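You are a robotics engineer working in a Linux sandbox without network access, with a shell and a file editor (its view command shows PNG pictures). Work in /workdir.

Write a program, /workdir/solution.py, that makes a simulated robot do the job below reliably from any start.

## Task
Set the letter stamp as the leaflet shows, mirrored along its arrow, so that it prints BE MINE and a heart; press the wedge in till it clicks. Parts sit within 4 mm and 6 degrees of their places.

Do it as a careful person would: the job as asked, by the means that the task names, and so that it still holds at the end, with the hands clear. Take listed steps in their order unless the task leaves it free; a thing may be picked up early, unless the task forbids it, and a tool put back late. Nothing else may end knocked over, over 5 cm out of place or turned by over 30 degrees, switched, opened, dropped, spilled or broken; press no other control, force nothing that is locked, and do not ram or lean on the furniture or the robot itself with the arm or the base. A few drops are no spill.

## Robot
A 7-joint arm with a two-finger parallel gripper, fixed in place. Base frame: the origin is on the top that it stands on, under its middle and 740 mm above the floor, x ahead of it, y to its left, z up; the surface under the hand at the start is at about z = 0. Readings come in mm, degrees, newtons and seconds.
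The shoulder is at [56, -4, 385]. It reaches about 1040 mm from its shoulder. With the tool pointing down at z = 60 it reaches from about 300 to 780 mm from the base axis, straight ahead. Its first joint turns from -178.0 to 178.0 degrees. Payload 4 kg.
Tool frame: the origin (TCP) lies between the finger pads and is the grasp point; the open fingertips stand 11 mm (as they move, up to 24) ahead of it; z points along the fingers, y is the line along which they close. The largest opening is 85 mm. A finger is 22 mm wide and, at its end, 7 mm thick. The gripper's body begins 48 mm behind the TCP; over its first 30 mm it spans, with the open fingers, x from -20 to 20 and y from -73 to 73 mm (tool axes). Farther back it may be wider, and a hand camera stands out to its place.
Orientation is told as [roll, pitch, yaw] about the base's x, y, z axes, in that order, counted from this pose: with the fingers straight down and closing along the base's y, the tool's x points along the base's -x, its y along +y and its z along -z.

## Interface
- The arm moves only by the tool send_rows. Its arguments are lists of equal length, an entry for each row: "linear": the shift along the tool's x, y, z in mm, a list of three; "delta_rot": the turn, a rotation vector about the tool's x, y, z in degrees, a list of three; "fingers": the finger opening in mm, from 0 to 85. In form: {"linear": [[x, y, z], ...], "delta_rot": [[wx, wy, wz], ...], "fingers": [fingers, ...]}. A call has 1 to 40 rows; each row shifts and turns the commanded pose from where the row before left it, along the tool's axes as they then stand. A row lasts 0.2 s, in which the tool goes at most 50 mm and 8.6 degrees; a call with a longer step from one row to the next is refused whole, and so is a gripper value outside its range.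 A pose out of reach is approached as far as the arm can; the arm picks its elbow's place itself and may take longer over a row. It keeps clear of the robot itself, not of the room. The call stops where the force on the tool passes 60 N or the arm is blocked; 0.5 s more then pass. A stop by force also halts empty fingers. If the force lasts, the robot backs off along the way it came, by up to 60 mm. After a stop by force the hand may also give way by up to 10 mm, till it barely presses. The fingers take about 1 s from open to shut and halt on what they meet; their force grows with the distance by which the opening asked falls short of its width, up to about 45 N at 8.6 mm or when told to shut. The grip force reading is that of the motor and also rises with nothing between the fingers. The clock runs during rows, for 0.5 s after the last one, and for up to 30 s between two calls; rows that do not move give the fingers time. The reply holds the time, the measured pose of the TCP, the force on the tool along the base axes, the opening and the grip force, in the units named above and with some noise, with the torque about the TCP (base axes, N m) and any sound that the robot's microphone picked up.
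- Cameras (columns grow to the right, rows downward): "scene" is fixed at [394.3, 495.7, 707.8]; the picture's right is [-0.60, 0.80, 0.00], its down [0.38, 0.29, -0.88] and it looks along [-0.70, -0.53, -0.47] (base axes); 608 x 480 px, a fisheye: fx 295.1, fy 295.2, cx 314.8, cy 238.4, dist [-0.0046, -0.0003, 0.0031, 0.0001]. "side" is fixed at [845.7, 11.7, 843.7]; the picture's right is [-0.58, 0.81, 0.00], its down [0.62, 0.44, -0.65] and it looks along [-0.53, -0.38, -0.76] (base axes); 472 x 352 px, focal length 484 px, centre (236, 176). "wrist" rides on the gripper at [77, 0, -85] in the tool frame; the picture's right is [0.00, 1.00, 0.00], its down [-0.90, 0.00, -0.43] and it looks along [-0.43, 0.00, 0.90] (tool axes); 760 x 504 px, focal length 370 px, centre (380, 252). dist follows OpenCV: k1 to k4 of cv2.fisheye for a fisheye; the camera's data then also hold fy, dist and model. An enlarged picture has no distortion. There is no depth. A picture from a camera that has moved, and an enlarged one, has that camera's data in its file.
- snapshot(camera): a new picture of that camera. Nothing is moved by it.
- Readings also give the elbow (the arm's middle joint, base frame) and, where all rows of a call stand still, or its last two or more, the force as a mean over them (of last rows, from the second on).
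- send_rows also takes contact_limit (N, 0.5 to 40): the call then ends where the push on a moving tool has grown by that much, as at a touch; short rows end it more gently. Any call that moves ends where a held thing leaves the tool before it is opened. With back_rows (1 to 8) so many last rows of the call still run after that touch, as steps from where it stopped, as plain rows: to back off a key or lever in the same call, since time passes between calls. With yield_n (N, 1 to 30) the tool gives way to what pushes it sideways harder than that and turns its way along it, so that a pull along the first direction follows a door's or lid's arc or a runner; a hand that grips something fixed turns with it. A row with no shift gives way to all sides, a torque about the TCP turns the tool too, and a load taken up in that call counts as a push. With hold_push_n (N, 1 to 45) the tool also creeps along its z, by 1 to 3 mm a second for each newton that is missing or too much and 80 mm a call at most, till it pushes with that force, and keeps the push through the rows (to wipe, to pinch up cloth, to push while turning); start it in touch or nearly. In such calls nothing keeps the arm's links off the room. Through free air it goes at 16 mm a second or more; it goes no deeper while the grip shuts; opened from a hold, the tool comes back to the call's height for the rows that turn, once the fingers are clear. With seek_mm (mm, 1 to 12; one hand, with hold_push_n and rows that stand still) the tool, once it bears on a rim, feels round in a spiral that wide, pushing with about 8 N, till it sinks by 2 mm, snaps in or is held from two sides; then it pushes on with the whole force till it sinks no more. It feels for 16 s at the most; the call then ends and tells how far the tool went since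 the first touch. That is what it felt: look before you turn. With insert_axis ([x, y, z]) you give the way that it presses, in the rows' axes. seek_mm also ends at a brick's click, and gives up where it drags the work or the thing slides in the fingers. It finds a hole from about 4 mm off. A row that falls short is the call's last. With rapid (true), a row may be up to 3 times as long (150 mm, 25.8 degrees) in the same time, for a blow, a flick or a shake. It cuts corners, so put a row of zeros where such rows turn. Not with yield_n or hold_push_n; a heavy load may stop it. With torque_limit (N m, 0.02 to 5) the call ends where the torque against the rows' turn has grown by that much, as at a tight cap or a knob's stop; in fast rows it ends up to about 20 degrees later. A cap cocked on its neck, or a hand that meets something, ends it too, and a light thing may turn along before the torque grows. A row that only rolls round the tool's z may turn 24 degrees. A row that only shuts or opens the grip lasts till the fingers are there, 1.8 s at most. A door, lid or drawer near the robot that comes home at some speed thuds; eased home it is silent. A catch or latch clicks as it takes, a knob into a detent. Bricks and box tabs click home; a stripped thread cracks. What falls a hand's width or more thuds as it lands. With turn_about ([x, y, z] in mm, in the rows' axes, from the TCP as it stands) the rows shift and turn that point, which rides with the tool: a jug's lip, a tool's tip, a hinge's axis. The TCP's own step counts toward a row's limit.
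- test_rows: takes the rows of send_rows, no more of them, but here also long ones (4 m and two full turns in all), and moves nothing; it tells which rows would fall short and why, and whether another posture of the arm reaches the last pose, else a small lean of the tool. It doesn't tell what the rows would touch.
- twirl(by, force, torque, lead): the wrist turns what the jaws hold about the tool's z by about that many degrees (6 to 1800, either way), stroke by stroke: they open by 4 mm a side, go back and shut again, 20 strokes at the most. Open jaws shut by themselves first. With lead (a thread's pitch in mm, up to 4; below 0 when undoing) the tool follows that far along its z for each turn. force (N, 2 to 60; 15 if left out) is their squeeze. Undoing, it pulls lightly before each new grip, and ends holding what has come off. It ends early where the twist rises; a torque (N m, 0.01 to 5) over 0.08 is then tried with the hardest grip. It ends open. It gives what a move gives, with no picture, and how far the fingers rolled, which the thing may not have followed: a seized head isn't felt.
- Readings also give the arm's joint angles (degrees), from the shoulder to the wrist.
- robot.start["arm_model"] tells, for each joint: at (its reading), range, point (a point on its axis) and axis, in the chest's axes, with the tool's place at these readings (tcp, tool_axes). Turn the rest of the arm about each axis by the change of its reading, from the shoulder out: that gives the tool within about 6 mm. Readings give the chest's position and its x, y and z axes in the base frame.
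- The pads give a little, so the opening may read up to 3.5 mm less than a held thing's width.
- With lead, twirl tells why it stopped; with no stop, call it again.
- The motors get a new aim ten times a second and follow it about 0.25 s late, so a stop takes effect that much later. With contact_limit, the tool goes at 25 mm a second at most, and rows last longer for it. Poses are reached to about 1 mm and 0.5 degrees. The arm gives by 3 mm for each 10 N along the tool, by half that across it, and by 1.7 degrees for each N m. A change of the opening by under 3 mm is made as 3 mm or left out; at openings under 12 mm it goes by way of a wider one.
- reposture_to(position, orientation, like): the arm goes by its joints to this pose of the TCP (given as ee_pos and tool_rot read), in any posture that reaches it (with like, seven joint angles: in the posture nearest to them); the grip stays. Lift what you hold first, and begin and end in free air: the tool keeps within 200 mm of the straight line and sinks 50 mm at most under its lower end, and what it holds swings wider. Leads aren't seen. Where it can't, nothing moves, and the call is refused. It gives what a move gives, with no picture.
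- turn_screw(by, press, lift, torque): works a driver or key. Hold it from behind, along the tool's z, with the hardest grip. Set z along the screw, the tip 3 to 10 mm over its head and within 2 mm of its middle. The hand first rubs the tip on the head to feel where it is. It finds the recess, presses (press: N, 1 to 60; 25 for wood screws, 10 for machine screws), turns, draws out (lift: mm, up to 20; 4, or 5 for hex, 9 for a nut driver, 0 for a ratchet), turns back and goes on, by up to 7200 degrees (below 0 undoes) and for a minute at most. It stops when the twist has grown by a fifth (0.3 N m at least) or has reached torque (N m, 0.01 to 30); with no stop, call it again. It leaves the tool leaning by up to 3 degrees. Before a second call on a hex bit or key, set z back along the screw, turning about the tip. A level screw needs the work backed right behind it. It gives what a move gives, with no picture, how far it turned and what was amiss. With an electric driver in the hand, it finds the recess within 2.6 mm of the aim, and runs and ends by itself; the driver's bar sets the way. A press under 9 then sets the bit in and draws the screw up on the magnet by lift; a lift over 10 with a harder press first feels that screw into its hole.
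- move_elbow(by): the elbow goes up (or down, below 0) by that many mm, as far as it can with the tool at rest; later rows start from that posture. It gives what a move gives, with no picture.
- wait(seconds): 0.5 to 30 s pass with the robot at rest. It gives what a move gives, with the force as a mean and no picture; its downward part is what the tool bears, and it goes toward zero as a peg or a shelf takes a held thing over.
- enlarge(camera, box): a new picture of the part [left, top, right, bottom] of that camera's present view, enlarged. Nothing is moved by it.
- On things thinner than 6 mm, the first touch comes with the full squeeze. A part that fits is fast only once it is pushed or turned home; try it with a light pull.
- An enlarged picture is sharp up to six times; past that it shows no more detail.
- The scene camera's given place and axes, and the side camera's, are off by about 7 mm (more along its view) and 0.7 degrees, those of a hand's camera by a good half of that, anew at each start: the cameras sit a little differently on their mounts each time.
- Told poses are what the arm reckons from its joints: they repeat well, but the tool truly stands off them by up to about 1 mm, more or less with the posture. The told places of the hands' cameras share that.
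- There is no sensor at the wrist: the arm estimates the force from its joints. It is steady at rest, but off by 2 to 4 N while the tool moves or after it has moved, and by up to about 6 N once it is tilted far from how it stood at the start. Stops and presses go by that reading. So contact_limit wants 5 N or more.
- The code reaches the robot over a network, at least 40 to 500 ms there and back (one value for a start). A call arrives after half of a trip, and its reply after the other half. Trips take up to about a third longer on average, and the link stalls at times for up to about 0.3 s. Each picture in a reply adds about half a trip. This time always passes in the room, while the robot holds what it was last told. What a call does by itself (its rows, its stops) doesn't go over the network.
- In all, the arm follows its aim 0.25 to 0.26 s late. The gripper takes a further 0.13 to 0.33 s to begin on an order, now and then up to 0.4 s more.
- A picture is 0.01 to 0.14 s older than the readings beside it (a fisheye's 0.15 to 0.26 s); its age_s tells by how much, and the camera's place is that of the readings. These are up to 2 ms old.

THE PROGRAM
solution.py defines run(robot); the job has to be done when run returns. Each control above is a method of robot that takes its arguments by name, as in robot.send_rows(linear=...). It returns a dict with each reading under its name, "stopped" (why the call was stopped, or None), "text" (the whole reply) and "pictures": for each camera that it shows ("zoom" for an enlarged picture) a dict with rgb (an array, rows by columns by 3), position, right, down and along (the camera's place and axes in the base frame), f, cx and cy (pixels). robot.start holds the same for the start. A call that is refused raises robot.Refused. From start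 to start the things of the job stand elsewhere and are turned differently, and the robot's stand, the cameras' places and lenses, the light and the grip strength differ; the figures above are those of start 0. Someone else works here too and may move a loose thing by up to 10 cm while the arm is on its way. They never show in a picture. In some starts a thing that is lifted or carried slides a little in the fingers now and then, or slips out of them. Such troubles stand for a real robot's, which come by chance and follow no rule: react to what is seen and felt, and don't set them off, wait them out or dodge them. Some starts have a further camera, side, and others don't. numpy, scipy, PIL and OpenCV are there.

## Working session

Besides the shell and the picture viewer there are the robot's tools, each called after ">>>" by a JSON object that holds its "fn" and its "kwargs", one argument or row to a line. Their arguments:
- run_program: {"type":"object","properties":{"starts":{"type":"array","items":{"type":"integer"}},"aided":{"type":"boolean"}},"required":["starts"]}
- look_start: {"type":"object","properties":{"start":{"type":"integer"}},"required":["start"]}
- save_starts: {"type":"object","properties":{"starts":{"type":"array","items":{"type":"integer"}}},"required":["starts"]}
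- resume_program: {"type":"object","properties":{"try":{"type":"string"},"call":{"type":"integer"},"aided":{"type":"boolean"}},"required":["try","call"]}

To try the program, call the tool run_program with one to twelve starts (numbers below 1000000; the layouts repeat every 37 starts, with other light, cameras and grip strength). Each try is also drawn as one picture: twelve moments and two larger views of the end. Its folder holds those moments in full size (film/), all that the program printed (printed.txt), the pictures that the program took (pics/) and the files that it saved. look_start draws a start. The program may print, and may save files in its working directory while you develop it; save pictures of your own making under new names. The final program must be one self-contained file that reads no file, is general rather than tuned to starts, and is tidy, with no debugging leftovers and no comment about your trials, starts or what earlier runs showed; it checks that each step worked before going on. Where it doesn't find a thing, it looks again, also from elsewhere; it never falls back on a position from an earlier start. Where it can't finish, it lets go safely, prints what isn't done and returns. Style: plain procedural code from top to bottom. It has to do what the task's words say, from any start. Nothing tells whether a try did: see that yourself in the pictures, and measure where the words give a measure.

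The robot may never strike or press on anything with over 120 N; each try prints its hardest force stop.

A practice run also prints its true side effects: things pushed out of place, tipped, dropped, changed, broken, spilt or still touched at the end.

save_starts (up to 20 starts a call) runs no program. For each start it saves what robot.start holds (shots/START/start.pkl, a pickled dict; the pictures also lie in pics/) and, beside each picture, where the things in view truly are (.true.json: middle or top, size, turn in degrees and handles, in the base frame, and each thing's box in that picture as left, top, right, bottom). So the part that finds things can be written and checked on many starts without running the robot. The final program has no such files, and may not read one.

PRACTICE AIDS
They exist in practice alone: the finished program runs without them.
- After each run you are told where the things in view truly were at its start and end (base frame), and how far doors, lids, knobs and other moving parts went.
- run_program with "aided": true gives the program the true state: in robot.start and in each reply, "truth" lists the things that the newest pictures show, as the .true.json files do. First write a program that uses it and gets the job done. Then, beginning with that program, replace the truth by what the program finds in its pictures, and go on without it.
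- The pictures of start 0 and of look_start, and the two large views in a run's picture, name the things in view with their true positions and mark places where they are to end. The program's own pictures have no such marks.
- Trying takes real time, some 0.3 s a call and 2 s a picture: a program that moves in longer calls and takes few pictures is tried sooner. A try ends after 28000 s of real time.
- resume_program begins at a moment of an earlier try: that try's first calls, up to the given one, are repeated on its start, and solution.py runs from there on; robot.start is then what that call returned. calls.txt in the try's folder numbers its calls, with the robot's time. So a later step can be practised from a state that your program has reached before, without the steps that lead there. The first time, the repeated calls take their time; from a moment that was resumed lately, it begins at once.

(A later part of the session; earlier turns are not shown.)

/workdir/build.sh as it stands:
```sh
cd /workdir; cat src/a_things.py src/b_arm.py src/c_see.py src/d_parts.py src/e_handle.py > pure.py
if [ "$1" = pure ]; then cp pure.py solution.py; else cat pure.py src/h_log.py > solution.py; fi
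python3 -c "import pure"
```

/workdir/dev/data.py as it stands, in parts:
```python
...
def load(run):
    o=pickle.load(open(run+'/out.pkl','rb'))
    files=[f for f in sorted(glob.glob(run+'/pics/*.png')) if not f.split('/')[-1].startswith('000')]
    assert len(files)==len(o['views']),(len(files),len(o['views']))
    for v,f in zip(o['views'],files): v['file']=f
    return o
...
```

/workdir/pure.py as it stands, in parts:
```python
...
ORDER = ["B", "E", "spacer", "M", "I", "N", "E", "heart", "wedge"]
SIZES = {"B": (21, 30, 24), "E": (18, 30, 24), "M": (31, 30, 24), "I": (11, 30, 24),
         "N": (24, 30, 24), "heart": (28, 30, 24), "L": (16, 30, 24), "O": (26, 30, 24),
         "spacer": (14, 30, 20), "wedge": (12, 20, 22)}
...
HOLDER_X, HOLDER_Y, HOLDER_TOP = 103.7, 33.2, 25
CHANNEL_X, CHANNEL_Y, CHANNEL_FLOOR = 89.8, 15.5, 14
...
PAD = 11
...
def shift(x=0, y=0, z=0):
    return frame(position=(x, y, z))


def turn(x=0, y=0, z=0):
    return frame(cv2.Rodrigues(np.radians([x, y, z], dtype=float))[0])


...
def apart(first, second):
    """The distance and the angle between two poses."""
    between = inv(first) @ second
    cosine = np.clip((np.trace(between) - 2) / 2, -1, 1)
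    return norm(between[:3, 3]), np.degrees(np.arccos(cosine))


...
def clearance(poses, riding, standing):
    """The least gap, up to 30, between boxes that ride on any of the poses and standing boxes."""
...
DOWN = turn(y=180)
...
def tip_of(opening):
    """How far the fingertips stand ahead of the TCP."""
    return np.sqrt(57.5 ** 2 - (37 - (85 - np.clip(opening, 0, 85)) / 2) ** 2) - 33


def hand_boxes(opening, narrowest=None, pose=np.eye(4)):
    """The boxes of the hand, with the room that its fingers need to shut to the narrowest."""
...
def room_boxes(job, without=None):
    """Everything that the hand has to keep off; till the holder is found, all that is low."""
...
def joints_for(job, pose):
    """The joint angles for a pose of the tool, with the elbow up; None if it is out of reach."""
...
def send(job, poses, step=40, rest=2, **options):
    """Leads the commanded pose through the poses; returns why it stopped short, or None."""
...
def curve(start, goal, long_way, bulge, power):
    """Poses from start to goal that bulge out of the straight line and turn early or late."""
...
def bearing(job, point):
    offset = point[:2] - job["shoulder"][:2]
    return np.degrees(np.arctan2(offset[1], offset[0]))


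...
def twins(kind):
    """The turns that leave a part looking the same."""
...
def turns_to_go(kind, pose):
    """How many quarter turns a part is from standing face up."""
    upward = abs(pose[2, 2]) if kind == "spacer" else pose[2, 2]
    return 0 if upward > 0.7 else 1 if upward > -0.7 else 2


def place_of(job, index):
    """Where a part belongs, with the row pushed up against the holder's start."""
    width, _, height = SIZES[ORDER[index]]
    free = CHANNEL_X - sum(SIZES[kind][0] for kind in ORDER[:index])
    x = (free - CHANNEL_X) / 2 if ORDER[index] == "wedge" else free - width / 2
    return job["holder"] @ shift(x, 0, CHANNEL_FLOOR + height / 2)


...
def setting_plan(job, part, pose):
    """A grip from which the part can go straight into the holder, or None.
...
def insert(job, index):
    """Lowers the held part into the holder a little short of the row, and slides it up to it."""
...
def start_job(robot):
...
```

```bash
cd /workdir && cat src/c_see.py
```

```text
# -------------------------------------------------------------------------------------- pictures

def make_view(job, picture):
    told = job["tool"] @ CAMERA
    logs = np.log(cv2.GaussianBlur(picture["rgb"].astype(np.float32), (0, 0), 0.8) + 8)
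    hand = hand_boxes(job["reply"]["opening"], pose=job["tool"])
    return {"told": told, "eye": told @ job["mount"], "f": picture["f"],
            "centre": np.array([picture["cx"], picture["cy"]]) - 0.5,
            "logs": logs + job["balance"],
            "hand": [(pose, half + 1.5) for pose, half in hand[:1] + hand[4:]]}


def snapshot(job):
    return make_view(job, job["robot"].snapshot(camera="wrist")["pictures"]["wrist"])


def close_up(job, point, radius):
    """An enlarged picture of what lies within the radius round a point."""
    ray = carry(inv(job["tool"] @ CAMERA @ job["mount"]), point)
    size = np.array(PICTURE)
    half = size / 2 * np.clip(2 * CAMERA_F * radius / ray[2] / size[1], 0.17, 1)
    middle = np.clip(size / 2 + CAMERA_F * ray[:2] / ray[2], half, size - half)
    corners = [int(round(value)) for value in (*(middle - half), *(middle + half))]
    return make_view(job, job["robot"].enlarge(camera="wrist", box=corners)["pictures"]["zoom"])


def project(view, points):
    rays = (points - view["eye"][:3, 3]) @ view["eye"][:3, :3]
    return rays[..., :2] / np.maximum(rays[..., 2:], 1) * view["f"] + view["centre"]


def ground_points(view, pixels, z):
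    """Where the rays through the pixels come down to the height z."""
    rays = np.insert((pixels - view["centre"]) / view["f"], 2, 1, axis=-1) @ view["eye"][:3, :3].T
    eye = view["eye"][:3, 3]
    return eye + rays * (z - eye[2]) / np.minimum(rays[..., 2:], -0.05)


def silhouette(view, boxes):
    """A map of the picture that tells where one of the boxes is seen."""
    pixels = np.dstack(np.meshgrid(*(np.arange(0, size, 4) for size in PICTURE))) + 1.5
    points = ground_points(view, pixels, 0).reshape(-1, 3)
    covered = hidden(view["eye"][:3, 3], points, boxes).reshape(pixels.shape[:2])
    return cv2.resize(np.float32(covered), PICTURE) > 0.5


def sample(view, layer, points):
    """What a map of the picture holds at rows of points; 0 outside the picture."""
    return cv2.remap(layer, project(view, points).astype(np.float32), None, cv2.INTER_LINEAR)


def hues(view):
    """The logarithms of red over green and of green over blue."""
    logs = cv2.GaussianBlur(view["logs"], (0, 0), 1)
    return logs[..., 0] - logs[..., 1], logs[..., 1] - logs[..., 2]


def greenness(view):
    return np.clip((-0.1 - hues(view)[0]) / 0.04, -1, 1)


def find_edges(edges, view, pose, reach):
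    """For the model's visible edge points: the way across, how far the edge is, how clear it is."""
    eye = view["eye"][:3, 3]
    points = carry(pose, edges["points"])
    rays = unit(points - eye)
    seen = (np.einsum("nij,nj->ni", edges["normals"], rays @ pose[:3, :3]) < -0.12).any(1)
    seen &= (np.abs(project(view, points) - np.array(PICTURE) / 2) < np.array(PICTURE) / 2 - 4).all(1)
    seen[seen] = ~hidden(eye, points[seen], view["hand"] + view.get("screens", []))
    points, along = points[seen], edges["directions"][seen] @ pose[:3, :3].T
    across = unit(np.cross(rays[seen], along))
    if not len(points):
        return points, across, np.zeros(0), np.zeros(0)
    pitch = max(norm(pose[:3, 3] - eye) / view["f"], reach / 12)
    offsets = np.arange(-int(reach / pitch) - 4, int(reach / pitch) + 5) * pitch
    middles = project(view, points)
    sideways, lengthways = (project(view, points + way) - middles for way in (across, along))
    pixels = (middles[:, None, None] + sideways[:, None, None] * offsets[:, None, None]
              + lengthways[:, None, None] * np.linspace(-0.7, 0.7, 5)[:, None])
    profiles = cv2.remap(view["logs"], pixels.reshape(len(points), -1, 2).astype(np.float32), None,
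                         cv2.INTER_LINEAR, borderMode=cv2.BORDER_REPLICATE)
    profiles = profiles.reshape(len(points), -1, 5, 3).mean(2)
    slopes = 2.5 * norm(gaussian_filter1d(profiles, 1, axis=1, order=1, mode="nearest"), axis=2)
    peaks = (slopes[:, 1:-1] >= slopes[:, :-2]) & (slopes[:, 1:-1] >= slopes[:, 2:])
    merit = peaks * np.minimum(slopes[:, 1:-1], 0.25) * np.exp(-(offsets[1:-1] / reach) ** 2)
    best = merit.argmax(1) + 1
    before, peak, after = (slopes[np.arange(len(points)), best + i] for i in (-1, 0, 1))
    fraction = np.clip(0.5 * (before - after) / np.minimum(before - 2 * peak + after, -1e-9), -1, 1)
    return points, across, offsets[best] + pitch * fraction, np.clip((peak - 0.03) / 0.1, 0, 1)


def align(edges, views, pose, reaches, freedom):
    """Draws a pose onto the edges in the views, within the freedom of its shifts and turns.

    Each view may be off by a little. Returns the pose and the share of its edges that were found.
    """
    stiffness = np.r_[freedom, [0.3] * 3 * len(views)] ** -2.0
    state = np.zeros(len(stiffness))
    for reach in reaches:
        blocks, gaps, weights = [], [], []
        for i, view in enumerate(views):
            own = slice(6 + 3 * i, 9 + 3 * i)
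            seen = nudged(pose, state[:6] + np.r_[state[own], 0, 0, 0])
            points, across, gap, weight = find_edges(edges, view, seen, reach)
            block = np.zeros((len(points), len(state)))
            block[:, :3] = block[:, own] = across
            block[:, 3:6] = np.radians(np.cross(points - seen[:3, 3], across))
            blocks.append(block)
            gaps.append(gap)
            weights.append(weight)
        slopes, gaps, weights = np.vstack(blocks), np.concatenate(gaps), np.concatenate(weights)
        step = np.zeros(len(state))
        for width in (0.6, 0.6, 0.4, 0.3, 0.3):
            trust = weights / (1 + ((gaps - slopes @ step) / (reach * width)) ** 2) ** 2
            weighted = slopes.T * trust / (0.5 * reach) ** 2
            step = np.linalg.solve(weighted @ slopes + np.diag(stiffness),
                                   weighted @ gaps - stiffness * state)
        state += step
    found = weights * np.exp(-((gaps - slopes @ step) / (0.5 * reach)) ** 2)
    return nudged(pose, state[:6]), found.sum() / max(len(found), 20)


def viewpoint(point, distance, rotation, ahead, aside):
    """The tool's pose from which the camera sees the point at these angles from the fingers."""
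    ray = rotation[:3, :3] @ unit(np.append(np.tan(np.radians([-ahead, aside])), 1))
    return frame(rotation[:3, :3], point - distance * ray - rotation[:3, :3] @ CAMERA_PLACE), ray


def bearing(job, point):
    offset = point[:2] - job["shoulder"][:2]
    return np.degrees(np.arctan2(offset[1], offset[0]))


def patch(pose, half_x, half_y):
    return carry(pose, list(itertools.product((-half_x, 0, half_x), (-half_y, 0, half_y), [0])))


def in_view(job, tool, points):
    """Tells for each point whether the camera sees it above the fingers, with the tool so."""
    rays = carry(inv(tool @ CAMERA @ job["mount"]), points)
    return (np.abs(rays[:, 0]) < 0.95 * rays[:, 2]) & (np.abs(rays[:, 1] + 0.23 * rays[:, 2]) < 0.41 * rays[:, 2])


def face(job, point, distance, earlier=(), slant=30, side=None, area=None):
    """Takes the camera to where it sees the point, slanted by about that much from the vertical.

    As far as it can, it looks from another direction than the earlier views did, from the given
    side, and so that the points of the area are in view too.
    """
    others = [unit(point - view["eye"][:3, 3]) for view in earlier]
    options = []
    for lean, spin in itertools.product((0, -20, 20, -40, -60), range(40, 321, 20)):
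        rotation = turn(z=bearing(job, point)) @ turn(y=lean) @ turn(z=spin) @ DOWN
        effort = abs(lean) / 20 + apart(job["aim"], rotation)[1] / 50
        for ahead, aside in itertools.product((5, 16, 27), (-28, -14, 0, 14, 28)):
            pose, ray = viewpoint(point, distance, rotation, ahead, aside)
            spread = min([np.degrees(np.arccos(min(ray @ other, 1))) for other in others] + [55])
            cost = (effort + norm(pose[:3, 3] - job["aim"][:3, 3]) / 200 - spread / 4
                    + abs(np.degrees(np.arccos(-ray[2])) - slant) / 6)
            if side is not None:
                cost += 30 * max(ray @ side, -0.8)
            if area is not None:
                cost -= 3 * in_view(job, pose, area).sum()
            options.append((cost, pose))
    hand, room = hand_boxes(job["reply"]["opening"]), room_boxes(job)
    for _, pose in sorted(options, key=lambda option: option[0]):
        if (70 < pose[2, 3] < 340 and reachable(job, [pose]) and clearance([pose], hand, room) > 15
                and not hidden((pose @ CAMERA)[:3, 3], point[None], tall_boxes(job))[0]
                and route(job, pose)):
            travel(job, pose)
            return
    raise OutOfSight("there is no place to look from")


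# --------------------------------------------------------------------- the holder and the leaflet

def level_grid(pose, reach, cell, z):
    steps = np.arange(-reach, reach + 1, cell)
    xs, ys = np.meshgrid(steps, steps)
    return carry(pose, np.dstack([xs, ys, np.full(xs.shape, z)]))


def best_rectangle(evidence, grid, half_x, half_y):
    """The pose of the rectangle that holds the most evidence, and the mean evidence within it."""
    middle = len(grid) // 2
    cells = int(np.hypot(half_x, half_y) / norm(grid[0, 1] - grid[0, 0])) + 1
    window = grid[middle - cells:middle + cells + 1, middle - cells:middle + cells + 1]
    best = (-1, None)
    for yaw in range(0, 180, 3):
        local = np.abs(carry(turn(z=-yaw), window - grid[middle, middle]))
        kernel = np.float32((local[..., 0] < half_x) & (local[..., 1] < half_y))
        means = cv2.filter2D(evidence, -1, kernel / kernel.sum(), borderType=cv2.BORDER_CONSTANT)
        if means.max() > best[0]:
            best = means.max(), shift(*grid.reshape(-1, 3)[means.argmax(), :2]) @ turn(z=yaw)
    return best[1], best[0]


def balance_colours(job, view):
    """Sets the camera's gains so that the board has its own green."""
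    red, yellow = hues(view)
    green = (red < -0.09) & (view["logs"][..., 1] > 4) & ~silhouette(view, view["hand"])
    if green.mean() > 0.03:
        gains = np.float32([GREEN[0] - np.median(red[green]), 0, np.median(yellow[green]) - GREEN[1]])
        job["balance"] = job["balance"] + gains
        view["logs"] += gains


def find_board(job):
    """Finds the green board from high up, and returns a view of all of it."""
    send(job, [shift(z=max(0, 320 - job["aim"][2, 3])) @ job["aim"]])
    grid = level_grid(np.eye(4), 1300, 10, BOARD_TOP)
    evidence = np.zeros(grid.shape[:2], np.float32)
    for look in range(12):
        view = snapshot(job)
        balance_colours(job, view)
        evidence = 0.8 * evidence + sample(view, greenness(view) * ~silhouette(view, view["hand"]), grid)
        board, share = best_rectangle(np.clip(evidence, -1, 1), grid, BOARD_X, BOARD_Y)
        if look and share > 0.55 and in_view(job, job["tool"], patch(board, 130, 80)).all():
            job["board"] = board
            return view
        if share > 0.05:
            face(job, board[:3, 3], 415, slant=12, area=patch(board, 260, 120))
        else:
            turned = [nudged(job["aim"], np.array([0, 0, 0, 0, 0, spin])) for spin in (85, 150)]
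            travel(job, turned[0] if reachable(job, turned[:1]) else turned[1])
    raise Setback("the green board is not to be seen")


def find_holder(job, view):
    """Finds the holder on the board, and which way round it lies."""
    grid = level_grid(job["board"], 360, 3, HOLDER_TOP - 5)
    local = np.abs(carry(inv(job["board"]), grid))
    on_board = (local[..., 0] < BOARD_X - 10) & (local[..., 1] < BOARD_Y - 10)
    evidence = np.where(on_board, -sample(view, greenness(view) * ~silhouette(view, view["hand"]), grid), -0.5)
    rough, share = best_rectangle(np.float32(evidence), grid, HOLDER_X, HOLDER_Y)
    if share < 0.6:
        raise Setback("the holder is not to be seen")
    rough = align(HOLDER_EDGES, [view], rough, (8, 6, 4, 3, 2), (10, 10, 5, 0.5, 0.5, 10))[0]
    brightness = []
    for pose in (rough, rough @ turn(z=180)):
        shaft = carry(pose, [[(x, ARROW[4][1], HOLDER_TOP) for x in range(64, 88, 2)]])
        brightness.append(sample(view, view["logs"], shaft).mean())
    if abs(brightness[0] - brightness[1]) < 0.15:
        raise Setback("the holder's arrow is not to be seen")
    job["holder"] = shift(*rough[:2, 3]) @ turn(z=yaw_of(rough) + 180 * np.argmax(brightness))
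    if job["holder"][:3, 0] @ job["board"][:3, 0] < 0:
        job["board"] = job["board"] @ turn(z=180)
    if "leaflet" not in job:
        job["leaflet"], job["leaflet_width"] = job["board"] @ shift(y=BOARD_Y), 500


def fit_holder(view, guess):
    """The holder's pose as one view shows it, and the share of its edges that were found."""
    best = (guess, 0)
    offsets = itertools.product((0, -10, 10, -20, 20), (0, -8, 8, -16, 16), (0, -8, 8))
    for offset in sorted(offsets, key=norm):
        level = (10, 10, 10, 0.01, 0.01, 3)
        pose = align(HOLDER_EDGES, [view], guess @ shift(*offset), (8, 6, 4, 3, 2), level)[0]
        fit = align(HOLDER_EDGES, [view], pose, (2, 1.5, 1, 0.8), (3, 3, 3, 1, 1, 1))
        best = max(best, fit, key=lambda entry: entry[1])
        if best[1] > 0.85:
            break
    return best


def solve_mount(holder, sightings):
    """The camera's mount and the holder's pose that agree best with the sightings."""
    def poses_of(values):
        return (shift(*values[:3]) @ turn(*values[3:6]),
                holder @ shift(*values[6:9]) @ turn(z=values[9]))

    def misfit(values):
        mount, pose = poses_of(values)
        errors = [values[:3] / 4, values[3:6] / 0.4, [pose[2, 3] / 0.3]]
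        for told, relative in sightings:
            top = shift(z=HOLDER_TOP)
            between = inv(pose @ top) @ told @ mount @ relative @ top
            errors += [between[:3, 3] / 0.3, turn_of(between) / (0.4, 0.2, 0.1)]
        return np.concatenate(errors)

    result = least_squares(misfit, np.zeros(10), loss="cauchy", f_scale=3)
    if np.percentile(np.abs(result.fun), 80) > 2.5:
        raise Setback("the views of the holder do not agree")
    return poses_of(result.x)


def calibrate(job):
    """Finds how the camera sits on its mount, by looking at the holder from all round."""
    middle = carry(job["holder"], (0, 0, HOLDER_TOP))
    stations = [(45, 0), (112, -22), (112, 22), (180, 0), (248, -22), (248, 22), (315, 0)]
    if job["reply"]["joint angles"][6] > 0:
        stations.reverse()
    sightings = []
    for spin, aside in stations:
        pose = viewpoint(middle, 215, turn(z=bearing(job, middle) + spin) @ DOWN, 17, aside)[0]
        if not reachable(job, [pose]) or not route(job, pose):
            continue
        travel(job, pose)
        view = close_up(job, middle, 100)
        seen, found = fit_holder(view, job["holder"])
        if found > 0.72:
            sightings.append((view["told"], inv(view["eye"]) @ seen))
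    if len(sightings) < 4:
        raise Setback("the holder was not seen from enough sides")
    job["mount"], job["holder"] = solve_mount(job["holder"], sightings)


def align_outline(corners, views, layers, pose, reaches):
    """Draws a level pose onto the borders in the views' maps."""
    edges = sample_edges([(start, end, [(0, 0, 1)] * 2) for start, end in zip(corners, corners[1:])], 8)
    views = [dict(view, logs=cv2.merge([0.1 * layer] * 3)) for view, layer in zip(views, layers)]
    return align(edges, views, pose, reaches, (20, 20, 0.01, 0.01, 0.01, 5))[0]


def measure_board(job, views):
    rim = [(x * BOARD_X, y * BOARD_Y, BOARD_TOP)
           for x, y in ((-1, -1), (1, -1), (1, 1), (-1, 1), (-1, -1))]
    greens = [greenness(view) for view in views]
    job["board"] = align_outline(rim, views, greens, job["board"], (20, 12, 6, 3))


def find_leaflet(job, views):
    """Finds the foot of the leaflet, where its white margin meets the table."""
    lean = turn(x=LEAFLET_LEAN)
    foot = np.linspace(-LEAFLET_X + 5, LEAFLET_X - 5, 24)
    paper = [(x, 6, 0) for x in foot]
    table = [(x, -6, 0) for x in foot]
    for side, height in itertools.product((-1, 1), np.linspace(8, 70, 8)):
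        paper.append((side * (LEAFLET_X - 6), height, 0))
        table.append((side * (LEAFLET_X + 6), height, 0))
    points = carry(lean, paper + table)
    signs = np.repeat([1, -1], len(paper)) / len(paper)
    shifts = np.array(list(itertools.product(range(-260, 261, 4), range(120, 261, 3), [0])))
    whites = [np.clip((0.2 - np.abs(hues(view)).sum(0)) / 0.1, -1, 1) for view in views]
    layers = [white * ~silhouette(view, view["hand"]) for view, white in zip(views, whites)]
    best = (0.5, None)
    for yaw in range(-12, 13):
        placed = carry(job["board"], carry(turn(z=yaw), points) + shifts[:, None])
        seen = sum(sample(view, layer, placed) for view, layer in zip(views, layers))
        scores = np.clip(seen / 2, -1, 1) @ signs
        if scores.max() > best[0]:
            best = scores.max(), job["board"] @ shift(*shifts[scores.argmax()]) @ turn(z=yaw)
    if best[1] is None:
        raise Setback("the leaflet is not to be seen")
    rim = carry(lean, [(x * LEAFLET_X, y, 0) for x, y in ((-1, 80), (-1, 1), (1, 1), (1, 80))])
    job["leaflet"] = align_outline(rim, views, whites, best[1], (8, 5, 3))
    job["leaflet_width"] = LEAFLET_X + 6


def overview(job):
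    """Views of the whole board and of what lies round it."""
    views = []
    for x, y in ((-260, 120), (0, 120), (260, 120), (260, -110), (0, -110), (-260, -110)):
        middle = job["board"] @ shift(x, y)
        face(job, middle[:3, 3], 390, slant=15, area=patch(middle, 170, 115))
        views.append(snapshot(job))
    return views


def find_bearings(job):
    """Finds the board, the holder and the leaflet, and how the camera sits."""
    for name in ("holder", "leaflet"):
        job.pop(name, None)
    find_holder(job, find_board(job))
    views = overview(job)
    find_leaflet(job, views)
    calibrate(job)
    for view in views:
        view["eye"] = view["told"] @ job["mount"]
    measure_board(job, views)
    find_leaflet(job, views)
    return views
```

```bash
cd /workdir && cat src/d_parts.py dev/plans.py dev/data.py dev/draw.py mont.py; nproc
```

```text
# ------------------------------------------------------------------------------------- the parts

def glyph_points(kind, step):
    """A grid of points over a letter's face, and which of them lie on the raised letter."""
    width, height, depth = SIZES[kind]
    xs, ys = (np.arange(-size / 2 + step / 2, size / 2, step) for size in (width, height))
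    points = np.array([(x, y, depth / 2) for x in xs for y in ys])
    rings = [np.float32(ring) for ring in GLYPHS.get(kind, [])]
    inside = [sum(cv2.pointPolygonTest(ring, (x, y), False) >= 0 for ring in rings) == 1
              for x, y, _ in points]
    return points[inside]


def part_model(kind):
    """A part's corners, its edges, points spread over its body and points on its raised letter."""
    x, y, z = np.array(SIZES[kind]) / 2
    levels = [(-z, x, y), (z - RELIEF * (kind in GLYPHS), x, y)]
    if kind == "wedge":
        levels = [(-z, 4, 9), (0, x, y), (z, x, y)]
    faces, edges = solid(levels)
    skin, normals = [], []
    for a, b, c, d in faces:
        across, along = (max(2, round(norm(side) / 4)) for side in (b - a, d - a))
        for u, v in itertools.product((np.arange(across) + 0.5) / across,
                                      (np.arange(along) + 0.5) / along):
            skin.append((a + (b - a) * u) * (1 - v) + (d + (c - d) * u) * v)
            normals.append(np.cross(c - a, d - b) / 2 / across / along)
    for ring in GLYPHS.get(kind, []):
        edges += outline(ring, z)
        for start, end in zip(ring[-1:] + ring, ring):
            wall = unit(np.array([end[1] - start[1], start[0] - end[0], 0]))
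            edges.append(((*start, z - RELIEF), (*end, z - RELIEF), [wall, wall]))
    model = {"corners": np.unique(faces.reshape(-1, 3), axis=0), "skin": np.array(skin),
             "areas": np.array(normals), "edges": sample_edges(edges, 2)}
    if kind in GLYPHS:
        model["ink"] = {step: glyph_points(kind, step) for step in (1.7, 0.6)}
    return model


MODELS = {kind: part_model(kind) for kind in SIZES}
RESTS = [turn(), turn(y=90), turn(y=-90), turn(x=90), turn(x=-90), turn(x=180)]


def unlike_table(view, table):
    """How much each pixel differs from the table round about; 1 is just beyond its grain."""
    layers = np.dstack([*hues(view), cv2.GaussianBlur(view["logs"][..., 1], (0, 0), 1)])
    typical = np.median(layers[table][::7], axis=0)
    scale = np.float32([400, 400, 100])
    filled = np.where(table[..., None], layers - typical, 0) * scale + 128
    shrink = min(0.25, view["eye"][2, 3] / view["f"] / 4)
    small = cv2.resize(filled, None, fx=shrink, fy=shrink, interpolation=cv2.INTER_AREA)
    usual = cv2.medianBlur(np.uint8(np.clip(np.round(small), 0, 255)), 21)
    change = layers - typical - (cv2.resize(np.float32(usual), PICTURE) - 128) / scale
    return norm(change[..., :2], axis=2) / 0.08 + np.abs(change[..., 2]) / 0.55


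def add_evidence(job, view, point=None, screens=()):
    """Adds maps to a view that tell, from -1 to 1, where it shows parts other than the screens."""
    red, yellow = hues(view)
    green = greenness(view)
    view["screens"] = list(screens)
    known = ~silhouette(view, view["hand"] + view["screens"] + tall_boxes(job))
    board = silhouette(view, [board_box(job, 2)])
    rim = board & ~silhouette(view, [board_box(job, -2, BOARD_TOP - 0.1)])
    table = known & ~board & (green < 0)
    if point is not None:
        table &= ~silhouette(view, [box(shift(*point), *[(-20, 20)] * 3)])
    body = np.where(rim, np.minimum(-green, 0), -green)
    if table.mean() > 0.01:
        unlike = np.clip(2 * (unlike_table(view, table) - 1), -1, 1)
        body = np.where(board, body, np.minimum(body, unlike))
    coloured = np.clip((red + yellow - 0.17) / 0.08, -1, 1)
    body = np.where(silhouette(view, holder_boxes(job["holder"], 2)), coloured, body)
    ink = np.clip((red - yellow - 0.33) / 0.1, -1, 1)
    gold = np.clip((yellow - 0.5) / 0.1, -1, 1)
    wooden = np.clip((yellow - red - 0.04) / 0.05, -1, 1)
    maps = {"ink": ink, "any": np.maximum.reduce([body, ink, gold]),
            "letter": np.maximum(np.minimum(body, 0.6 + 0.4 * wooden), ink),
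            "spacer": np.minimum.reduce([body, -ink, -gold, 0.4 - 0.6 * wooden]),
            "wedge": np.minimum.reduce([np.maximum(body, gold), wooden, 0.7 + 0.3 * gold])}
    view["maps"] = {name: np.float32(layer * known) for name, layer in maps.items()}


def covers(kind, views, poses, step=1.7):
    """How much of the evidence each pose covers, in square mm as the views see it."""
    model, total = MODELS[kind], 0
    layers = [(model["skin"], model["areas"], "letter" if kind in GLYPHS else kind)]
    if kind in GLYPHS:
        ink = model["ink"][step]
        layers.append((ink, np.tile((0, 0, 3 * step ** 2), (len(ink), 1)), "ink"))
    for view in views:
        local = inv(view["eye"]) @ poses
        eyes = -np.einsum("nji,nj->ni", local[:, :3, :3], local[:, :3, 3])
        nearness = (view["distance"] / norm(eyes, axis=1)) ** 2 / norm(eyes, axis=1)
        lens = np.array([[view["f"], 0, view["centre"][0]], [0, view["f"], view["centre"][1]], [0, 0, 1]])
        cameras = np.float32(lens @ local[:, :3])
        for points, areas, name in layers:
            u, v, depth = (cameras[:, i, :3] @ np.float32(points.T) + cameras[:, i, 3:] for i in range(3))
            values = cv2.remap(view["maps"][name], u / depth, v / depth, cv2.INTER_LINEAR)
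            facing = np.maximum(eyes @ areas.T - (areas * points).sum(1), 0)
            total = total + (values * facing).sum(1) * nearness
    return total / len(views)


def ground_under(job, point):
    """The height of the table, the board or the holder's floor under a point."""
    if (np.abs(carry(inv(job["holder"]), point))[:2] < (HOLDER_X, HOLDER_Y)).all():
        return CHANNEL_FLOOR
    return BOARD_TOP * (np.abs(carry(inv(job["board"]), point))[:2] < (BOARD_X, BOARD_Y)).all()


def rested(kind, pose, ground):
    """The pose, raised or lowered till the part's lowest corner is at the ground's height."""
    return shift(z=ground - carry(pose, MODELS[kind]["corners"])[:, 2].min()) @ pose


def climb(job, kind, views, poses, plan):
    """Improves the poses by random trials; the plan gives the trials' size and how many go on."""
    scores = covers(kind, views, poses)
    for size, keep in plan:
        order = np.argsort(-scores)[:keep]
        poses, scores = poses[order], scores[order]
        count = max(8, 200 // len(poses))
        steps = job["random"].normal(size=(len(poses) * count, 6)) * size * (1, 1, 0.7, 3.5, 3.5, 4)
        steps[::2, 3:5] = 0
        steps *= job["random"].uniform(0.2, 1, (len(steps), 1))
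        trials = nudged(np.repeat(poses, count, axis=0), steps)
        results = covers(kind, views, trials).reshape(-1, count)
        better = results.max(1) > scores
        winners = (results.argmax(1) + count * np.arange(len(poses)))[better]
        poses[better], scores[better] = trials[winners], results.max(1)[better]
    order = np.argsort(-scores)
    return poses[order], scores[order]


def recognise(job, views, point, kinds):
    """What part lies near the point: fits of the kinds to the views, the best one first."""
    for view in views:
        view["distance"] = norm(view["eye"][:3, 3] - point)
    ground, trials = ground_under(job, point), []
    for kind in kinds:
        seeds = [rested(kind, shift(*point) @ turn(z=yaw) @ rest, ground)
                 for rest in RESTS for yaw in range(0, 360, 20)]
        plan = [(4, 108)] * 3 + [(3, 60)] * 3 + [(2, 30)] * 4
        trials.append((kind, *climb(job, kind, views, np.array(seeds), plan)))
    most = max(scores[0] for _, _, scores in trials)
    fits = []
    for kind, poses, scores in trials:
        if scores[0] < 0.75 * most:
            continue
        poses, scores = climb(job, kind, views, poses, [(1.5, 24)] * 3 + [(0.8, 16)] * 4)
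        tried = []
        for pose, score in zip(poses, scores):
            if len(tried) < 6 and score > 0.8 * most and all(apart(pose, t)[1] > 15 for t in tried):
                tried.append(pose)
                pose, found = align(MODELS[kind]["edges"], views, pose, (2.5, 2, 1.5, 1, 0.7, 0.6),
                                    (3, 3, 3, 10, 10, 10))
                cover = covers(kind, views, pose[None], 0.6)[0]
                fits.append({"kind": kind, "pose": pose, "found": found, "cover": cover,
                             "merit": found + 1.5 * cover / max(most, 100)})
    return sorted(fits, key=lambda fit: -fit["merit"])


def strange_spots(job, views):
    """The places at which the views show something that is no known part."""
    xs, ys = np.meshgrid(np.arange(-440, 441, 2), np.arange(-240, 261, 2))
    grid = carry(job["board"], np.dstack([xs, ys, np.full(xs.shape, 15)]))
    screens = [part_box(part["kind"], part["pose"], 4) for part in job["parts"]]
    screens.append(box(job["holder"], (-CHANNEL_X - 2, -77), (-17, 17), (0, HOLDER_TOP + 1)))
    total, weight = 0, 0.3
    for view in views:
        add_evidence(job, view, screens=screens)
        steep = unit(view["eye"][:3, 3] - grid)[..., 2] > 0.6
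        evidence = sample(view, view["maps"]["any"], grid) * steep
        total, weight = total + evidence, weight + np.abs(evidence)
    strength = cv2.GaussianBlur(np.maximum(total / weight, 0), (0, 0), 3)
    spots = []
    while strength.max() > 0.3:
        spots.append(grid.reshape(-1, 3)[strength.argmax()])
        strength[norm(grid - spots[-1], axis=2) < 28] = 0
    return spots


def levelled(job, kind, pose):
    """The pose, set exactly level if the part lies flat on what is under it."""
    up = pose[:3, np.abs(pose[2, :3]).argmax()]
    up = up * np.sign(up[2])
    flat = nudged(pose, np.r_[0, 0, 0, np.degrees(np.cross(up, (0, 0, 1)))])
    flat = rested(kind, flat, ground_under(job, pose[:3, 3]))
    distance, angle = apart(pose, flat)
    return flat if distance < 1.5 and angle < 2.5 else pose


def forget(job, part):
    job["parts"] = [other for other in job["parts"] if other is not part]


def screens_for(job, part=None):
    return [part_box(other["kind"], other["pose"]) for other in job["parts"] if other is not part]


def refit(job, part, views, reaches=(3, 2, 1.5, 1, 0.7, 0.6)):
    """Corrects a part's place on its level by the views; tells whether it is still there."""
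    views = [dict(view, screens=screens_for(job, part)) for view in views]
    edges, level = MODELS[part["kind"]]["edges"], (4, 4, 0.01, 0.01, 0.01, 8)
    pose, found = max((align(edges, views, part["pose"], some, level) for some in (reaches, reaches[3:])),
                      key=lambda fit: fit[1])
    if found > 0.45:
        part["pose"] = pose
    return found > 0.45


def examine(job, point, kinds=tuple(SIZES)):
    """Looks closely at a place and takes note of the part that lies there, if there is one."""
    views, side = [], None
    job["examined"].append(point)
    for count in range(1, 5):
        face(job, point, 200, views if side is None else (), 30 if side is None else 50, side)
        views.append(close_up(job, point, 42))
        for part in job["parts"]:
            if count == 1 and norm(part["pose"][:2, 3] - point[:2]) < 35 and not refit(job, part, views):
                forget(job, part)
        add_evidence(job, views[-1], point, screens_for(job))
        around = point + np.array([list(itertools.product(range(-12, 13, 3), repeat=3))])
        if count < 3 and (sample(views[-1], views[-1]["maps"]["any"], around) > 0).mean() < 0.1:
            return
        if count == 1:
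            continue
        fits = recognise(job, views, point, kinds)
        if not fits or fits[0]["cover"] < 150:
            return
        best = fits[0]
        point, normal = best["pose"][:3, 3], best["pose"][:3, 2]
        shown = max(unit(view["eye"][:3, 3] - point) @ normal for view in views)
        sure = best["kind"] not in GLYPHS or shown > 0.5
        if sure and best["found"] > 0.55 or side is not None:
            break
        side = None if sure or normal[2] < -0.5 else normal
    if best["found"] > 0.45:
        pose = levelled(job, best["kind"], best["pose"])
        job["parts"].append({"kind": best["kind"], "pose": pose, "sure": sure})


def still_there(job, part, views):
    """Tells whether wide views leave a part where it was; it counts as there if they miss it."""
    middle = part["pose"][:3, 3]
    points = carry(part["pose"], MODELS[part["kind"]]["skin"] * 0.7)[None]
    evidence = [sample(view, view["maps"]["any"], points).mean() for view in views
                if unit(view["eye"][:3, 3] - middle)[2] > 0.6]
    return sum(evidence) > -0.4 or max(evidence) > 0.2


def take_stock(job, views, near=None):
    """Brings the list of parts up to date with wide views; tells whether the hand has moved."""
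    for view in views:
        add_evidence(job, view)
    for part in job["parts"]:
        if not still_there(job, part, views):
            forget(job, part)
    spots, moved = strange_spots(job, views), False
    if near is not None:
        spots = [spot for spot in spots if norm(spot[:2] - near[:2]) < 90]
    while spots:
        spots.sort(key=lambda spot: -norm(spot - job["aim"][:3, 3]))
        spot = spots.pop()
        known = [part_box(part["kind"], part["pose"], 3) for part in job["parts"]]
        if hidden(spot + (0, 0, 100), spot[None] - (0, 0, 15), known)[0]:
            continue
        if all(norm(spot[:2] - point[:2]) > 12 for point in job["examined"]):
            moved = True
            set_fingers(job, 85)
            try:
                examine(job, spot)
            except OutOfSight:
                continue
    return moved


def look_round(job, point):
    """Takes stock anew round a point."""
    set_fingers(job, 85)
    job["examined"] = [other for other in job["examined"] if norm(other[:2] - point[:2]) > 130]
    face(job, point, 330, slant=15, area=patch(shift(*point), 90, 90))
    take_stock(job, [snapshot(job)])
import sys,time,pickle;sys.path.insert(0,'.')
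from pure import *
from dev.data import *
np.set_printoptions(precision=0,suppress=True,linewidth=200)
import os
for run in sys.argv[1:]:
    o=load(run);job=o['job'];job.update(parts=[],examined=[],doubts=[],blocked=[])
    c=run+'/parts.pkl'
    if not os.path.exists(c):
        tags=[]
        for v in o['views']:
            if isinstance(v['tag'],dict) and v['tag'] not in tags: tags.append(v['tag'])
        ps=[]
        for t in tags:
            V=[full(v) for v in o['views'] if v['tag']==t][:3];p=np.array(t['centre'])
            for v in V: add_evidence(job,v,p)
            F=recognise(job,V,p,[KIND[t['name']]])
            if F and F[0]['found']>.45: ps.append(dict(kind=F[0]['kind'],pose=levelled(job,F[0]['kind'],F[0]['pose']),sure=True))
        pickle.dump(ps,open(c,'wb'))
    job['parts']=pickle.load(open(c,'rb'))
    for p in job['parts']:
        if p['kind'] in 'LO':continue
        out=[];P0=p['pose'];t=time.time()
        for i in range(4):
            if setting_plan(job,p,p['pose']): out.append('set');break
            pl=staging_plan(job,p)
            if not pl: out.append('FAIL');break
            ti=lambda T:round(np.degrees(np.arccos(min(1,-T[2,2]))))
            out.append('w%d t%d>%d d%.0f'%(pl['width'],ti(p['pose']@pl['grip']),ti(pl['stage']@pl['grip']),inv(pl['grip'])[2,3]-tip_of(pl['width']-1)));p['pose']=pl['stage']
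        p['pose']=P0
        if len(out)>1 or out!=['set']:print(run[9:],p['kind'],out,'%.1fs'%(time.time()-t))
import pickle,glob,cv2,numpy as np
def load(run):
    o=pickle.load(open(run+'/out.pkl','rb'))
    files=[f for f in sorted(glob.glob(run+'/pics/*.png')) if not f.split('/')[-1].startswith('000')]
    assert len(files)==len(o['views']),(len(files),len(o['views']))
    for v,f in zip(o['views'],files): v['file']=f
    return o
def full(v):
    rgb=cv2.imread(v['file'])[...,::-1].copy()
    return dict(v,rgb=rgb,logs=np.log(cv2.GaussianBlur(rgb.astype(np.float32),(0,0),.8)+8)+v['balance'])
KIND={'letter b block':'B','letter e block':'E','letter m block':'M','letter i block':'I','letter n block':'N','letter l block':'L','letter o block':'O','heart block':'heart','dark spacer block':'spacer','yellow wedge':'wedge'}
from pure import *
def draw(v,edges,pose,col=(0,255,255),im=None):
    im=v['rgb'].copy() if im is None else im
    P=carry(pose,edges['points']);ray=unit(P-v['eye'][:3,3])
    seen=(np.einsum("nij,nj->ni",edges["normals"],ray@pose[:3,:3])<-0.05).any(1)
    for u in project(v,P[seen]): cv2.circle(im,(int(u[0]*8),int(u[1]*8)),14,col,-1,cv2.LINE_AA,3)
    return im
import cv2,numpy as np,pickle,sys
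def mont(ims,names,cols,path,scale=1.0):
    I=[]
    for im,n in zip(ims,names):
        im=np.ascontiguousarray(im[...,::-1]) 
        if scale!=1: im=cv2.resize(im,None,fx=scale,fy=scale,interpolation=cv2.INTER_AREA)
        cv2.putText(im,str(n),(5,18),0,.6,(0,255,255),1,cv2.LINE_AA); I.append(im)
    h=max(i.shape[0] for i in I); w=max(i.shape[1] for i in I)
    I=[cv2.copyMakeBorder(i,0,h-i.shape[0],0,w-i.shape[1],0) for i in I]
    while len(I)%cols: I.append(I[0]*0)
    cv2.imwrite(path,np.vstack([np.hstack(I[i:i+cols]) for i in range(0,len(I),cols)]))
2
```

View /workdir/start0/pics/000_wrist.png

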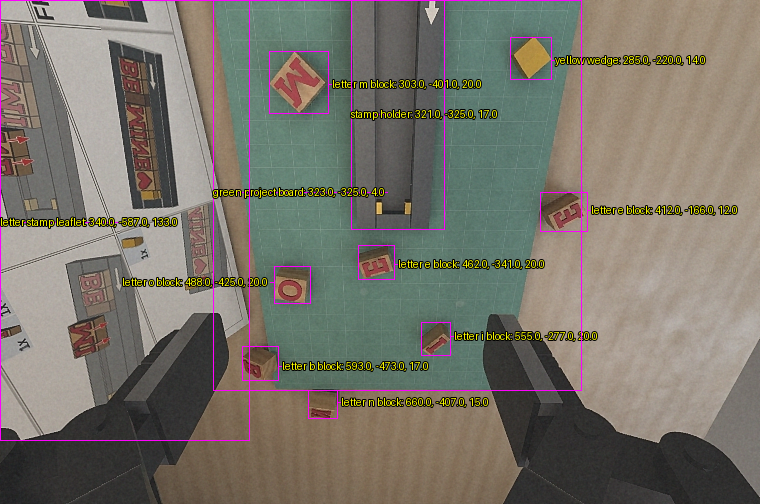

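```bash
cd /workdir && sh build.sh && cat > dev/why.py <<'E'
import sys,time,pickle;sys.path.insert(0,'.')
from pure import *
from dev.data import *
np.set_printoptions(precision=0,suppress=True,linewidth=200)
for run in sys.argv[1:]:
    o=load(run);job=o['job'];job.update(parts=pickle.load(open(run+'/parts.pkl','rb')),examined=[],doubts=[],blocked=[])
    for part in job['parts']:
        kind=part['kind'];pose=part['pose']
        if kind in 'LO' or turns_to_go(kind,pose) or setting_plan(job,part,pose):continue
        length, width, height = SIZES[kind]
        tip = HOLDER_TOP + 2 - CHANNEL_FLOOR - height / 2
        middle = shift(min(0, length / 2 - PAD - 1), 0, tip + tip_of(width - 1))
        print(run[9:],kind,pose[:3,3],'tilt %.0f'%np.degrees(np.arccos(abs(pose[2,2]))))
        for twin, spin in itertools.product(twins(kind), (0, 180)):
            held = middle @ turn(z=spin) @ DOWN
            if (pose@twin)[2,2]<.7: continue
            t=pose@twin@held
            print('   ',spin,'place',joints_for(job,place_of(job, ORDER.index(kind)) @ held),'pick',joints_for(job,t),'%.1f'%clearance([t],hand_boxes(width+6,width-2),room_boxes(job,part)))
E
python3 dev/why.py runs/011_start{3,4,8,10,23,31}
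```

```text
start3 N [773. 313.  20.] tilt 0
    0 place [13. 56.  0. 89.  0. 35. 32.] pick None 12.9
    180 place [  13.   56.    0.   89.   -0.   35. -148.] pick None 12.9
start3 spacer [ 381. -150.   18.] tilt 0
    0 place [ 9. 53.  0. 99.  0. 28. 36.] pick None 12.9
    180 place [   9.   53.    0.   99.   -0.   28. -144.] pick None 12.9
    0 place [ 9. 53.  0. 99.  0. 28. 36.] pick None 12.9
    180 place [   9.   53.    0.   99.   -0.   28. -144.] pick None 12.9
start3 heart [285. -50.  20.] tilt 0
    0 place [15. 59.  0. 80.  0. 40. 30.] pick None 12.9
    180 place [  15.   59.    0.   80.   -0.   40. -150.] pick None 12.9
start4 B [121. 815.  16.] tilt 23
    0 place [66. 57.  0. 87.  0. 36. 25.] pick None 6.6
    180 place [  66.   57.    0.   87.   -0.   36. -155.] pick None 6.6
start4 N [175. 811.  20.] tilt 0
    0 place [70. 65.  0. 64.  0. 51. 21.] pick None 4.5
    180 place [  70.   65.    0.   64.   -0.   51. -159.] pick None 4.5
start8 E [431.  76.  20.] tilt 0
    0 place [  4.  50.   0. 110.   0.  20.  41.] pick None 12.9
    180 place [   4.   50.    0.  110.   -0.   20. -139.] pick None 12.9
start8 heart [265. -97.  20.] tilt 0
    0 place [12. 56.  0. 90.  0. 34. 33.] pick None 12.9
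    180 place [  12.   56.    0.   90.   -0.   34. -147.] pick None 12.9
start8 spacer [ 351. -179.   18.] tilt 0
    0 place [  5.  51.   0. 107.   0.  22.  40.] pick None 12.9
    180 place [   5.   51.    0.  107.   -0.   22. -140.] pick None 12.9
    0 place [  5.  51.   0. 107.   0.  22.  40.] pick None 12.9
    180 place [   5.   51.    0.  107.   -0.   22. -140.] pick None 12.9
start8 I [752. 311.  18.] tilt 28
    0 place [  9.  53.   0. 100.   0.  27.  36.] pick None 7.0
    180 place [   9.   53.    0.  100.   -0.   27. -144.] pick None 7.0
    0 place [  9.  53.   0. 100.   0.  27.  36.] pick None 6.5
    180 place [   9.   53.    0.  100.   -0.   27. -144.] pick None 6.5
start10 B [235. 727.  20.] tilt 0
    0 place [59. 55.  0. 92.  0. 33. 31.] pick None 12.9
    180 place [  59.   55.    0.   92.   -0.   33. -149.] pick None 12.9
start10 spacer [207. 334.  18.] tilt nan
    0 place [61. 58.  0. 84.  0. 38. 29.] pick None 12.9
    180 place [  61.   58.    0.   84.   -0.   38. -151.] pick None 12.9
    0 place [61. 58.  0. 84.  0. 38. 29.] pick None 12.9
    180 place [  61.   58.    0.   84.   -0.   38. -151.] pick None 12.9
start10 N [446. 829.  20.] tilt 0
    0 place [64. 63.  0. 71.  0. 46. 26.] pick None 12.9
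    180 place [  64.   63.    0.   71.   -0.   46. -154.] pick None 12.9
start23 spacer [346. 181.  18.] tilt 0
    0 place [ 55.  52.   0. 103.   0.  25.  35.] pick None 12.9
    180 place [  55.   52.    0.  103.   -0.   25. -145.] pick None 12.9
    0 place [ 55.  52.   0. 103.   0.  25.  35.] pick None 12.9
    180 place [  55.   52.    0.  103.   -0.   25. -145.] pick None 12.9
start23 E [279. 188.  20.] tilt 0
    0 place [ 54.  51.   0. 106.   0.  23.  36.] pick None 12.9
    180 place [  54.   51.    0.  106.   -0.   23. -144.] pick None 12.9
start23 heart [197. 272.  20.] tilt 0
    0 place [61. 58.  0. 84.  0. 38. 29.] pick None 12.9
    180 place [  61.   58.    0.   84.   -0.   38. -151.] pick None 12.9
start23 B [242. 757.  18.] tilt 21
    0 place [ 52.  50.   0. 109.   0.  21.  38.] pick None 9.2
    180 place [  52.   50.    0.  109.   -0.   21. -142.] pick None 9.2
start31 heart [422. 120.  20.] tilt nan
    0 place [ 9. 53.  0. 99.  0. 28. 36.] pick None 12.9
    180 place [   9.   53.    0.   99.   -0.   28. -144.] pick None 12.9
start31 spacer [311. -14.  18.] tilt 0
    0 place [  1.  49.   0. 115.   0.  16.  44.] pick None 12.9
    180 place [   1.   49.    0.  115.   -0.   16. -136.] pick None 12.9
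    0 place [  1.  49.   0. 115.   0.  16.  44.] pick None 12.9
    180 place [   1.   49.    0.  115.   -0.   16. -136.] pick None 12.9
start31 B [591. 267.  20.] tilt 0
    0 place None pick [ 27.  63.   0.  73.  -0.  44. 170.] 7.9
    180 place None pick [ 27.  63.   0.  73.  -0.  44. -10.] 7.9
start31 N [756. 246.  17.] tilt 18
    0 place [  6.  51.   0. 107.   0.  23.  39.] pick None 9.6
    180 place [   6.   51.    0.  107.   -0.   23. -141.] pick None 9.6/workdir/dev/why.py:13: RuntimeWarning: invalid value encountered in arccos
  print(run[9:],kind,pose[:3,3],'tilt %.0f'%np.degrees(np.arccos(abs(pose[2,2]))))
```

```bash
cd /workdir && cat pure.py - > solution.py <<'E'


def run(robot):
    np.set_printoptions(precision=0, suppress=True, linewidth=200)
    job = start_job(robot)
    print(robot.start["arm_model"]["range"])
    def go(x, y, z, spin, tx=0, ty=0):
        p = np.array([x, y, z])
        goal = shift(*p) @ turn(z=bearing(job, p)) @ turn(tx, ty, 0) @ turn(z=spin) @ DOWN
        st = send(job, curve(job["aim"], goal, 0, np.zeros(3), 1))
        print((x, y, z, spin, tx, ty), np.array(job["reply"]["joint angles"]), np.round(apart(goal, job["tool"]), 1), st or '', '%.1f' % job["reply"]["time_s"])
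    go(480, 0, 200, 90); go(480, 0, 60, 180); go(400, -50, 60, 180); go(280, -97, 60, 180); go(280, -97, 60, 90); go(280, -97, 60, 25); go(400, -50, 60, 25); go(600, 0, 60, 25)
    go(600, 0, 60, 180); go(350, -50, 60, 180); go(350, -50, 60, 180, 20); go(350, -50, 60, 180, -20); go(350, -50, 70, 90, 40); go(600, 0, 70, 90, 40); go(600, 0, 70, 180)
    go(330, -50, 70, 180, 0, 20); go(330, -50, 70, 270, 20, 20); go(330, -50, 70, 300, -20, 0); go(600, 0, 70, 300); go(600, 0, 70, 180)
    r = robot.test_rows(linear=[[0, 0, 0], [-400, 0, 0]], delta_rot=[[0, 0, 200], [0, 0, 0]], fingers=[85, 85])
    print({k: v for k, v in r.items()})
E
```

```text
(no output)
```

>>> {"fn": "run_program", "kwargs": {
  "starts": [8],
  "aided": true
}}

```text
start 8: the program ran to its end; ended at 62 s after 21 calls; force stops 0; side effects: none; picture: runs/012_start8/film.png
truly, at the start (base frame, mm): letter b block middle [511.0, 237.0, 20.0], turned 28.0 degrees; letter e block middle [430.0, 76.0, 20.0], turned -68.0 degrees; dark spacer block middle [350.0, -179.0, 18.0], turned 130.0 degrees; letter m block middle [553.0, -76.0, 20.0], turned 67.0 degrees; letter i block middle [751.0, 311.0, 17.0], turned -37.0 degrees; letter n block middle [527.0, 297.0, 12.0], turned -106.0 degrees; letter e block middle [599.0, 27.0, 20.0], turned 143.0 degrees; heart block middle [264.0, -96.0, 20.0], turned 133.0 degrees; yellow wedge middle [495.0, 165.0, 14.0], turned -164.0 degrees; letter stamp leaflet middle [689.0, -139.0, 133.0], turned -135.0 degrees; stamp holder middle [528.0, 68.0, 17.0], turned -135.0 degrees; letter l block middle [288.0, -37.0, 20.0], turned -123.0 degrees; green project board middle [529.0, 69.0, 4.0], turned -135.0 degrees
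truly, at the end (base frame, mm): letter b block middle [511.0, 237.0, 20.0], turned 28.0 degrees; letter e block middle [430.0, 76.0, 20.0], turned -68.0 degrees; dark spacer block middle [350.0, -179.0, 18.0], turned 130.0 degrees; letter m block middle [553.0, -76.0, 20.0], turned 67.0 degrees; letter i block middle [751.0, 311.0, 17.0], turned -37.0 degrees; letter n block middle [527.0, 297.0, 12.0], turned -106.0 degrees; letter e block middle [599.0, 27.0, 20.0], turned 143.0 degrees; heart block middle [264.0, -96.0, 20.0], turned 133.0 degrees; yellow wedge middle [495.0, 165.0, 14.0], turned -164.0 degrees; stamp holder middle [528.0, 68.0, 17.0], turned -135.0 degrees; green project board middle [529.0, 69.0, 4.0], turned -135.0 degrees; letter stamp leaflet middle [693.0, -140.0, 133.0], turned -135.0 degrees; letter o block middle [716.0, 115.0, 20.0], turned -145.0 degrees; letter l block middle [288.0, -37.0, 20.0], turned -123.0 degrees
 -95. -118.  175.] [278.  46.] the arm fell short of its aim 58.6
(600, 0, 70, 180, 0, 0) [-34.  96. -95.  85. -83. -95. 129.] [2. 0.]  62.1
{'stopped': None, 'text': 'would fall short: row 2 (row 2: joint 4 at its end (1 is at the shoulder); short by 195.0 mm and 0.0 degrees; no clear posture reaches the last pose from here)', 'would fall short': 'row 2 (row 2: joint 4 at its end (1 is at the shoulder); short by 195.0 mm and 0.0 degrees; no clear posture reaches the last pose from here)', 'truth': [{'name': 'letter b block', 'centre': [511.0, 237.0, 20.0], 'size': [21.0, 30.0, 24.0], 'yaw': 28.0, 'tilt': 0, 'foot_top_z': [8.0, 32.0]}, {'name': 'letter e block', 'centre': [430.0, 76.0, 20.0], 'size': [18.0, 30.0, 24.0], 'yaw': -68.0, 'tilt': 0, 'foot_top_z': [8.0, 32.0]}, {'name': 'dark spacer block', 'centre': [350.0, -179.0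, 18.0], 'size': [14.0, 30.0, 20.0], 'yaw': 130.0, 'tilt': 0, 'foot_top_z': [8.0, 28.0]}, {'name': 'letter m block', 'centre': [553.0, -76.0, 20.0], 'size': [31.0, 30.0, 24.0], 'yaw': 67.0, 'tilt': 0, 'foot_top_z': [8.0, 32.0]}, {'name': 'letter i block', 'centre': [751.0, 311.0, 17.0], 'size': [11.0, 30.0, 24.0], 'yaw': -37.0, 'tilt': 27, 'foot_top_z': [0.0, 35.0]}, {'name': 'letter n block', 'centre': [527.0, 297.0, 12.0], 'size': [24.0, 30.0, 24.0], 'yaw': -106.0, 'tilt': 90, 'foot_top_z': [0.0, 24.0]}, {'name': 'letter e block', 'centre': [599.0, 27.0, 20.0], 'size': [18.0, 30.0, 24.0], 'yaw': 143.0, 'tilt': 0, 'foot_top_z': [8.0, 32.0]}, {'name': 'heart block', 'centre': [264.0, -96.0, 20.0], 'size': [28.0, 30.0, 24.0], 'yaw': 133.0, 'tilt': 0, 'foot_top_z': [8.0, 32.0]}, {'name': 'yellow wedge', 'centre': [495.0, 165.0, 14.0], 'size': [12.0, 20.0, 22.0], 'yaw': -164.0, 'tilt': 90, 'foot_top_z': [8.0, 20.0]}, {'name': 'stamp holder', 'centre': [528.0, 68.0, 17.0], 'size': [207.0, 66.0, 17.0], 'yaw': -135.0, 'tilt': 0, 'foot_top_z': [8.0, 25.0]}, {'name': 'green project board', 'centre': [529.0, 69.0, 4.0], 'size': [640.0, 280.0, 8.0], 'yaw': -135.0, 'tilt': 0, 'foot_top_z': [0.0, 8.0]}, {'name': 'letter stamp leaflet', 'centre': [693.0, -140.0, 133.0], 'size': [420.0, 193.0, 265.0], 'yaw': -135.0, 'tilt': 0, 'foot_top_z': [0.0, 265.0]}, {'name': 'letter o block', 'centre': [716.0, 115.0, 20.0], 'size': [26.0, 30.0, 24.0], 'yaw': -145.0, 'tilt': 0, 'foot_top_z': [8.0, 32.0]}, {'name': 'letter l block', 'centre': [288.0, -37.0, 20.0], 'size': [16.0, 30.0, 24.0], 'yaw': -123.0, 'tilt': 0, 'foot_top_z': [8.0, 32.0]}], 'pictures': {}}
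```

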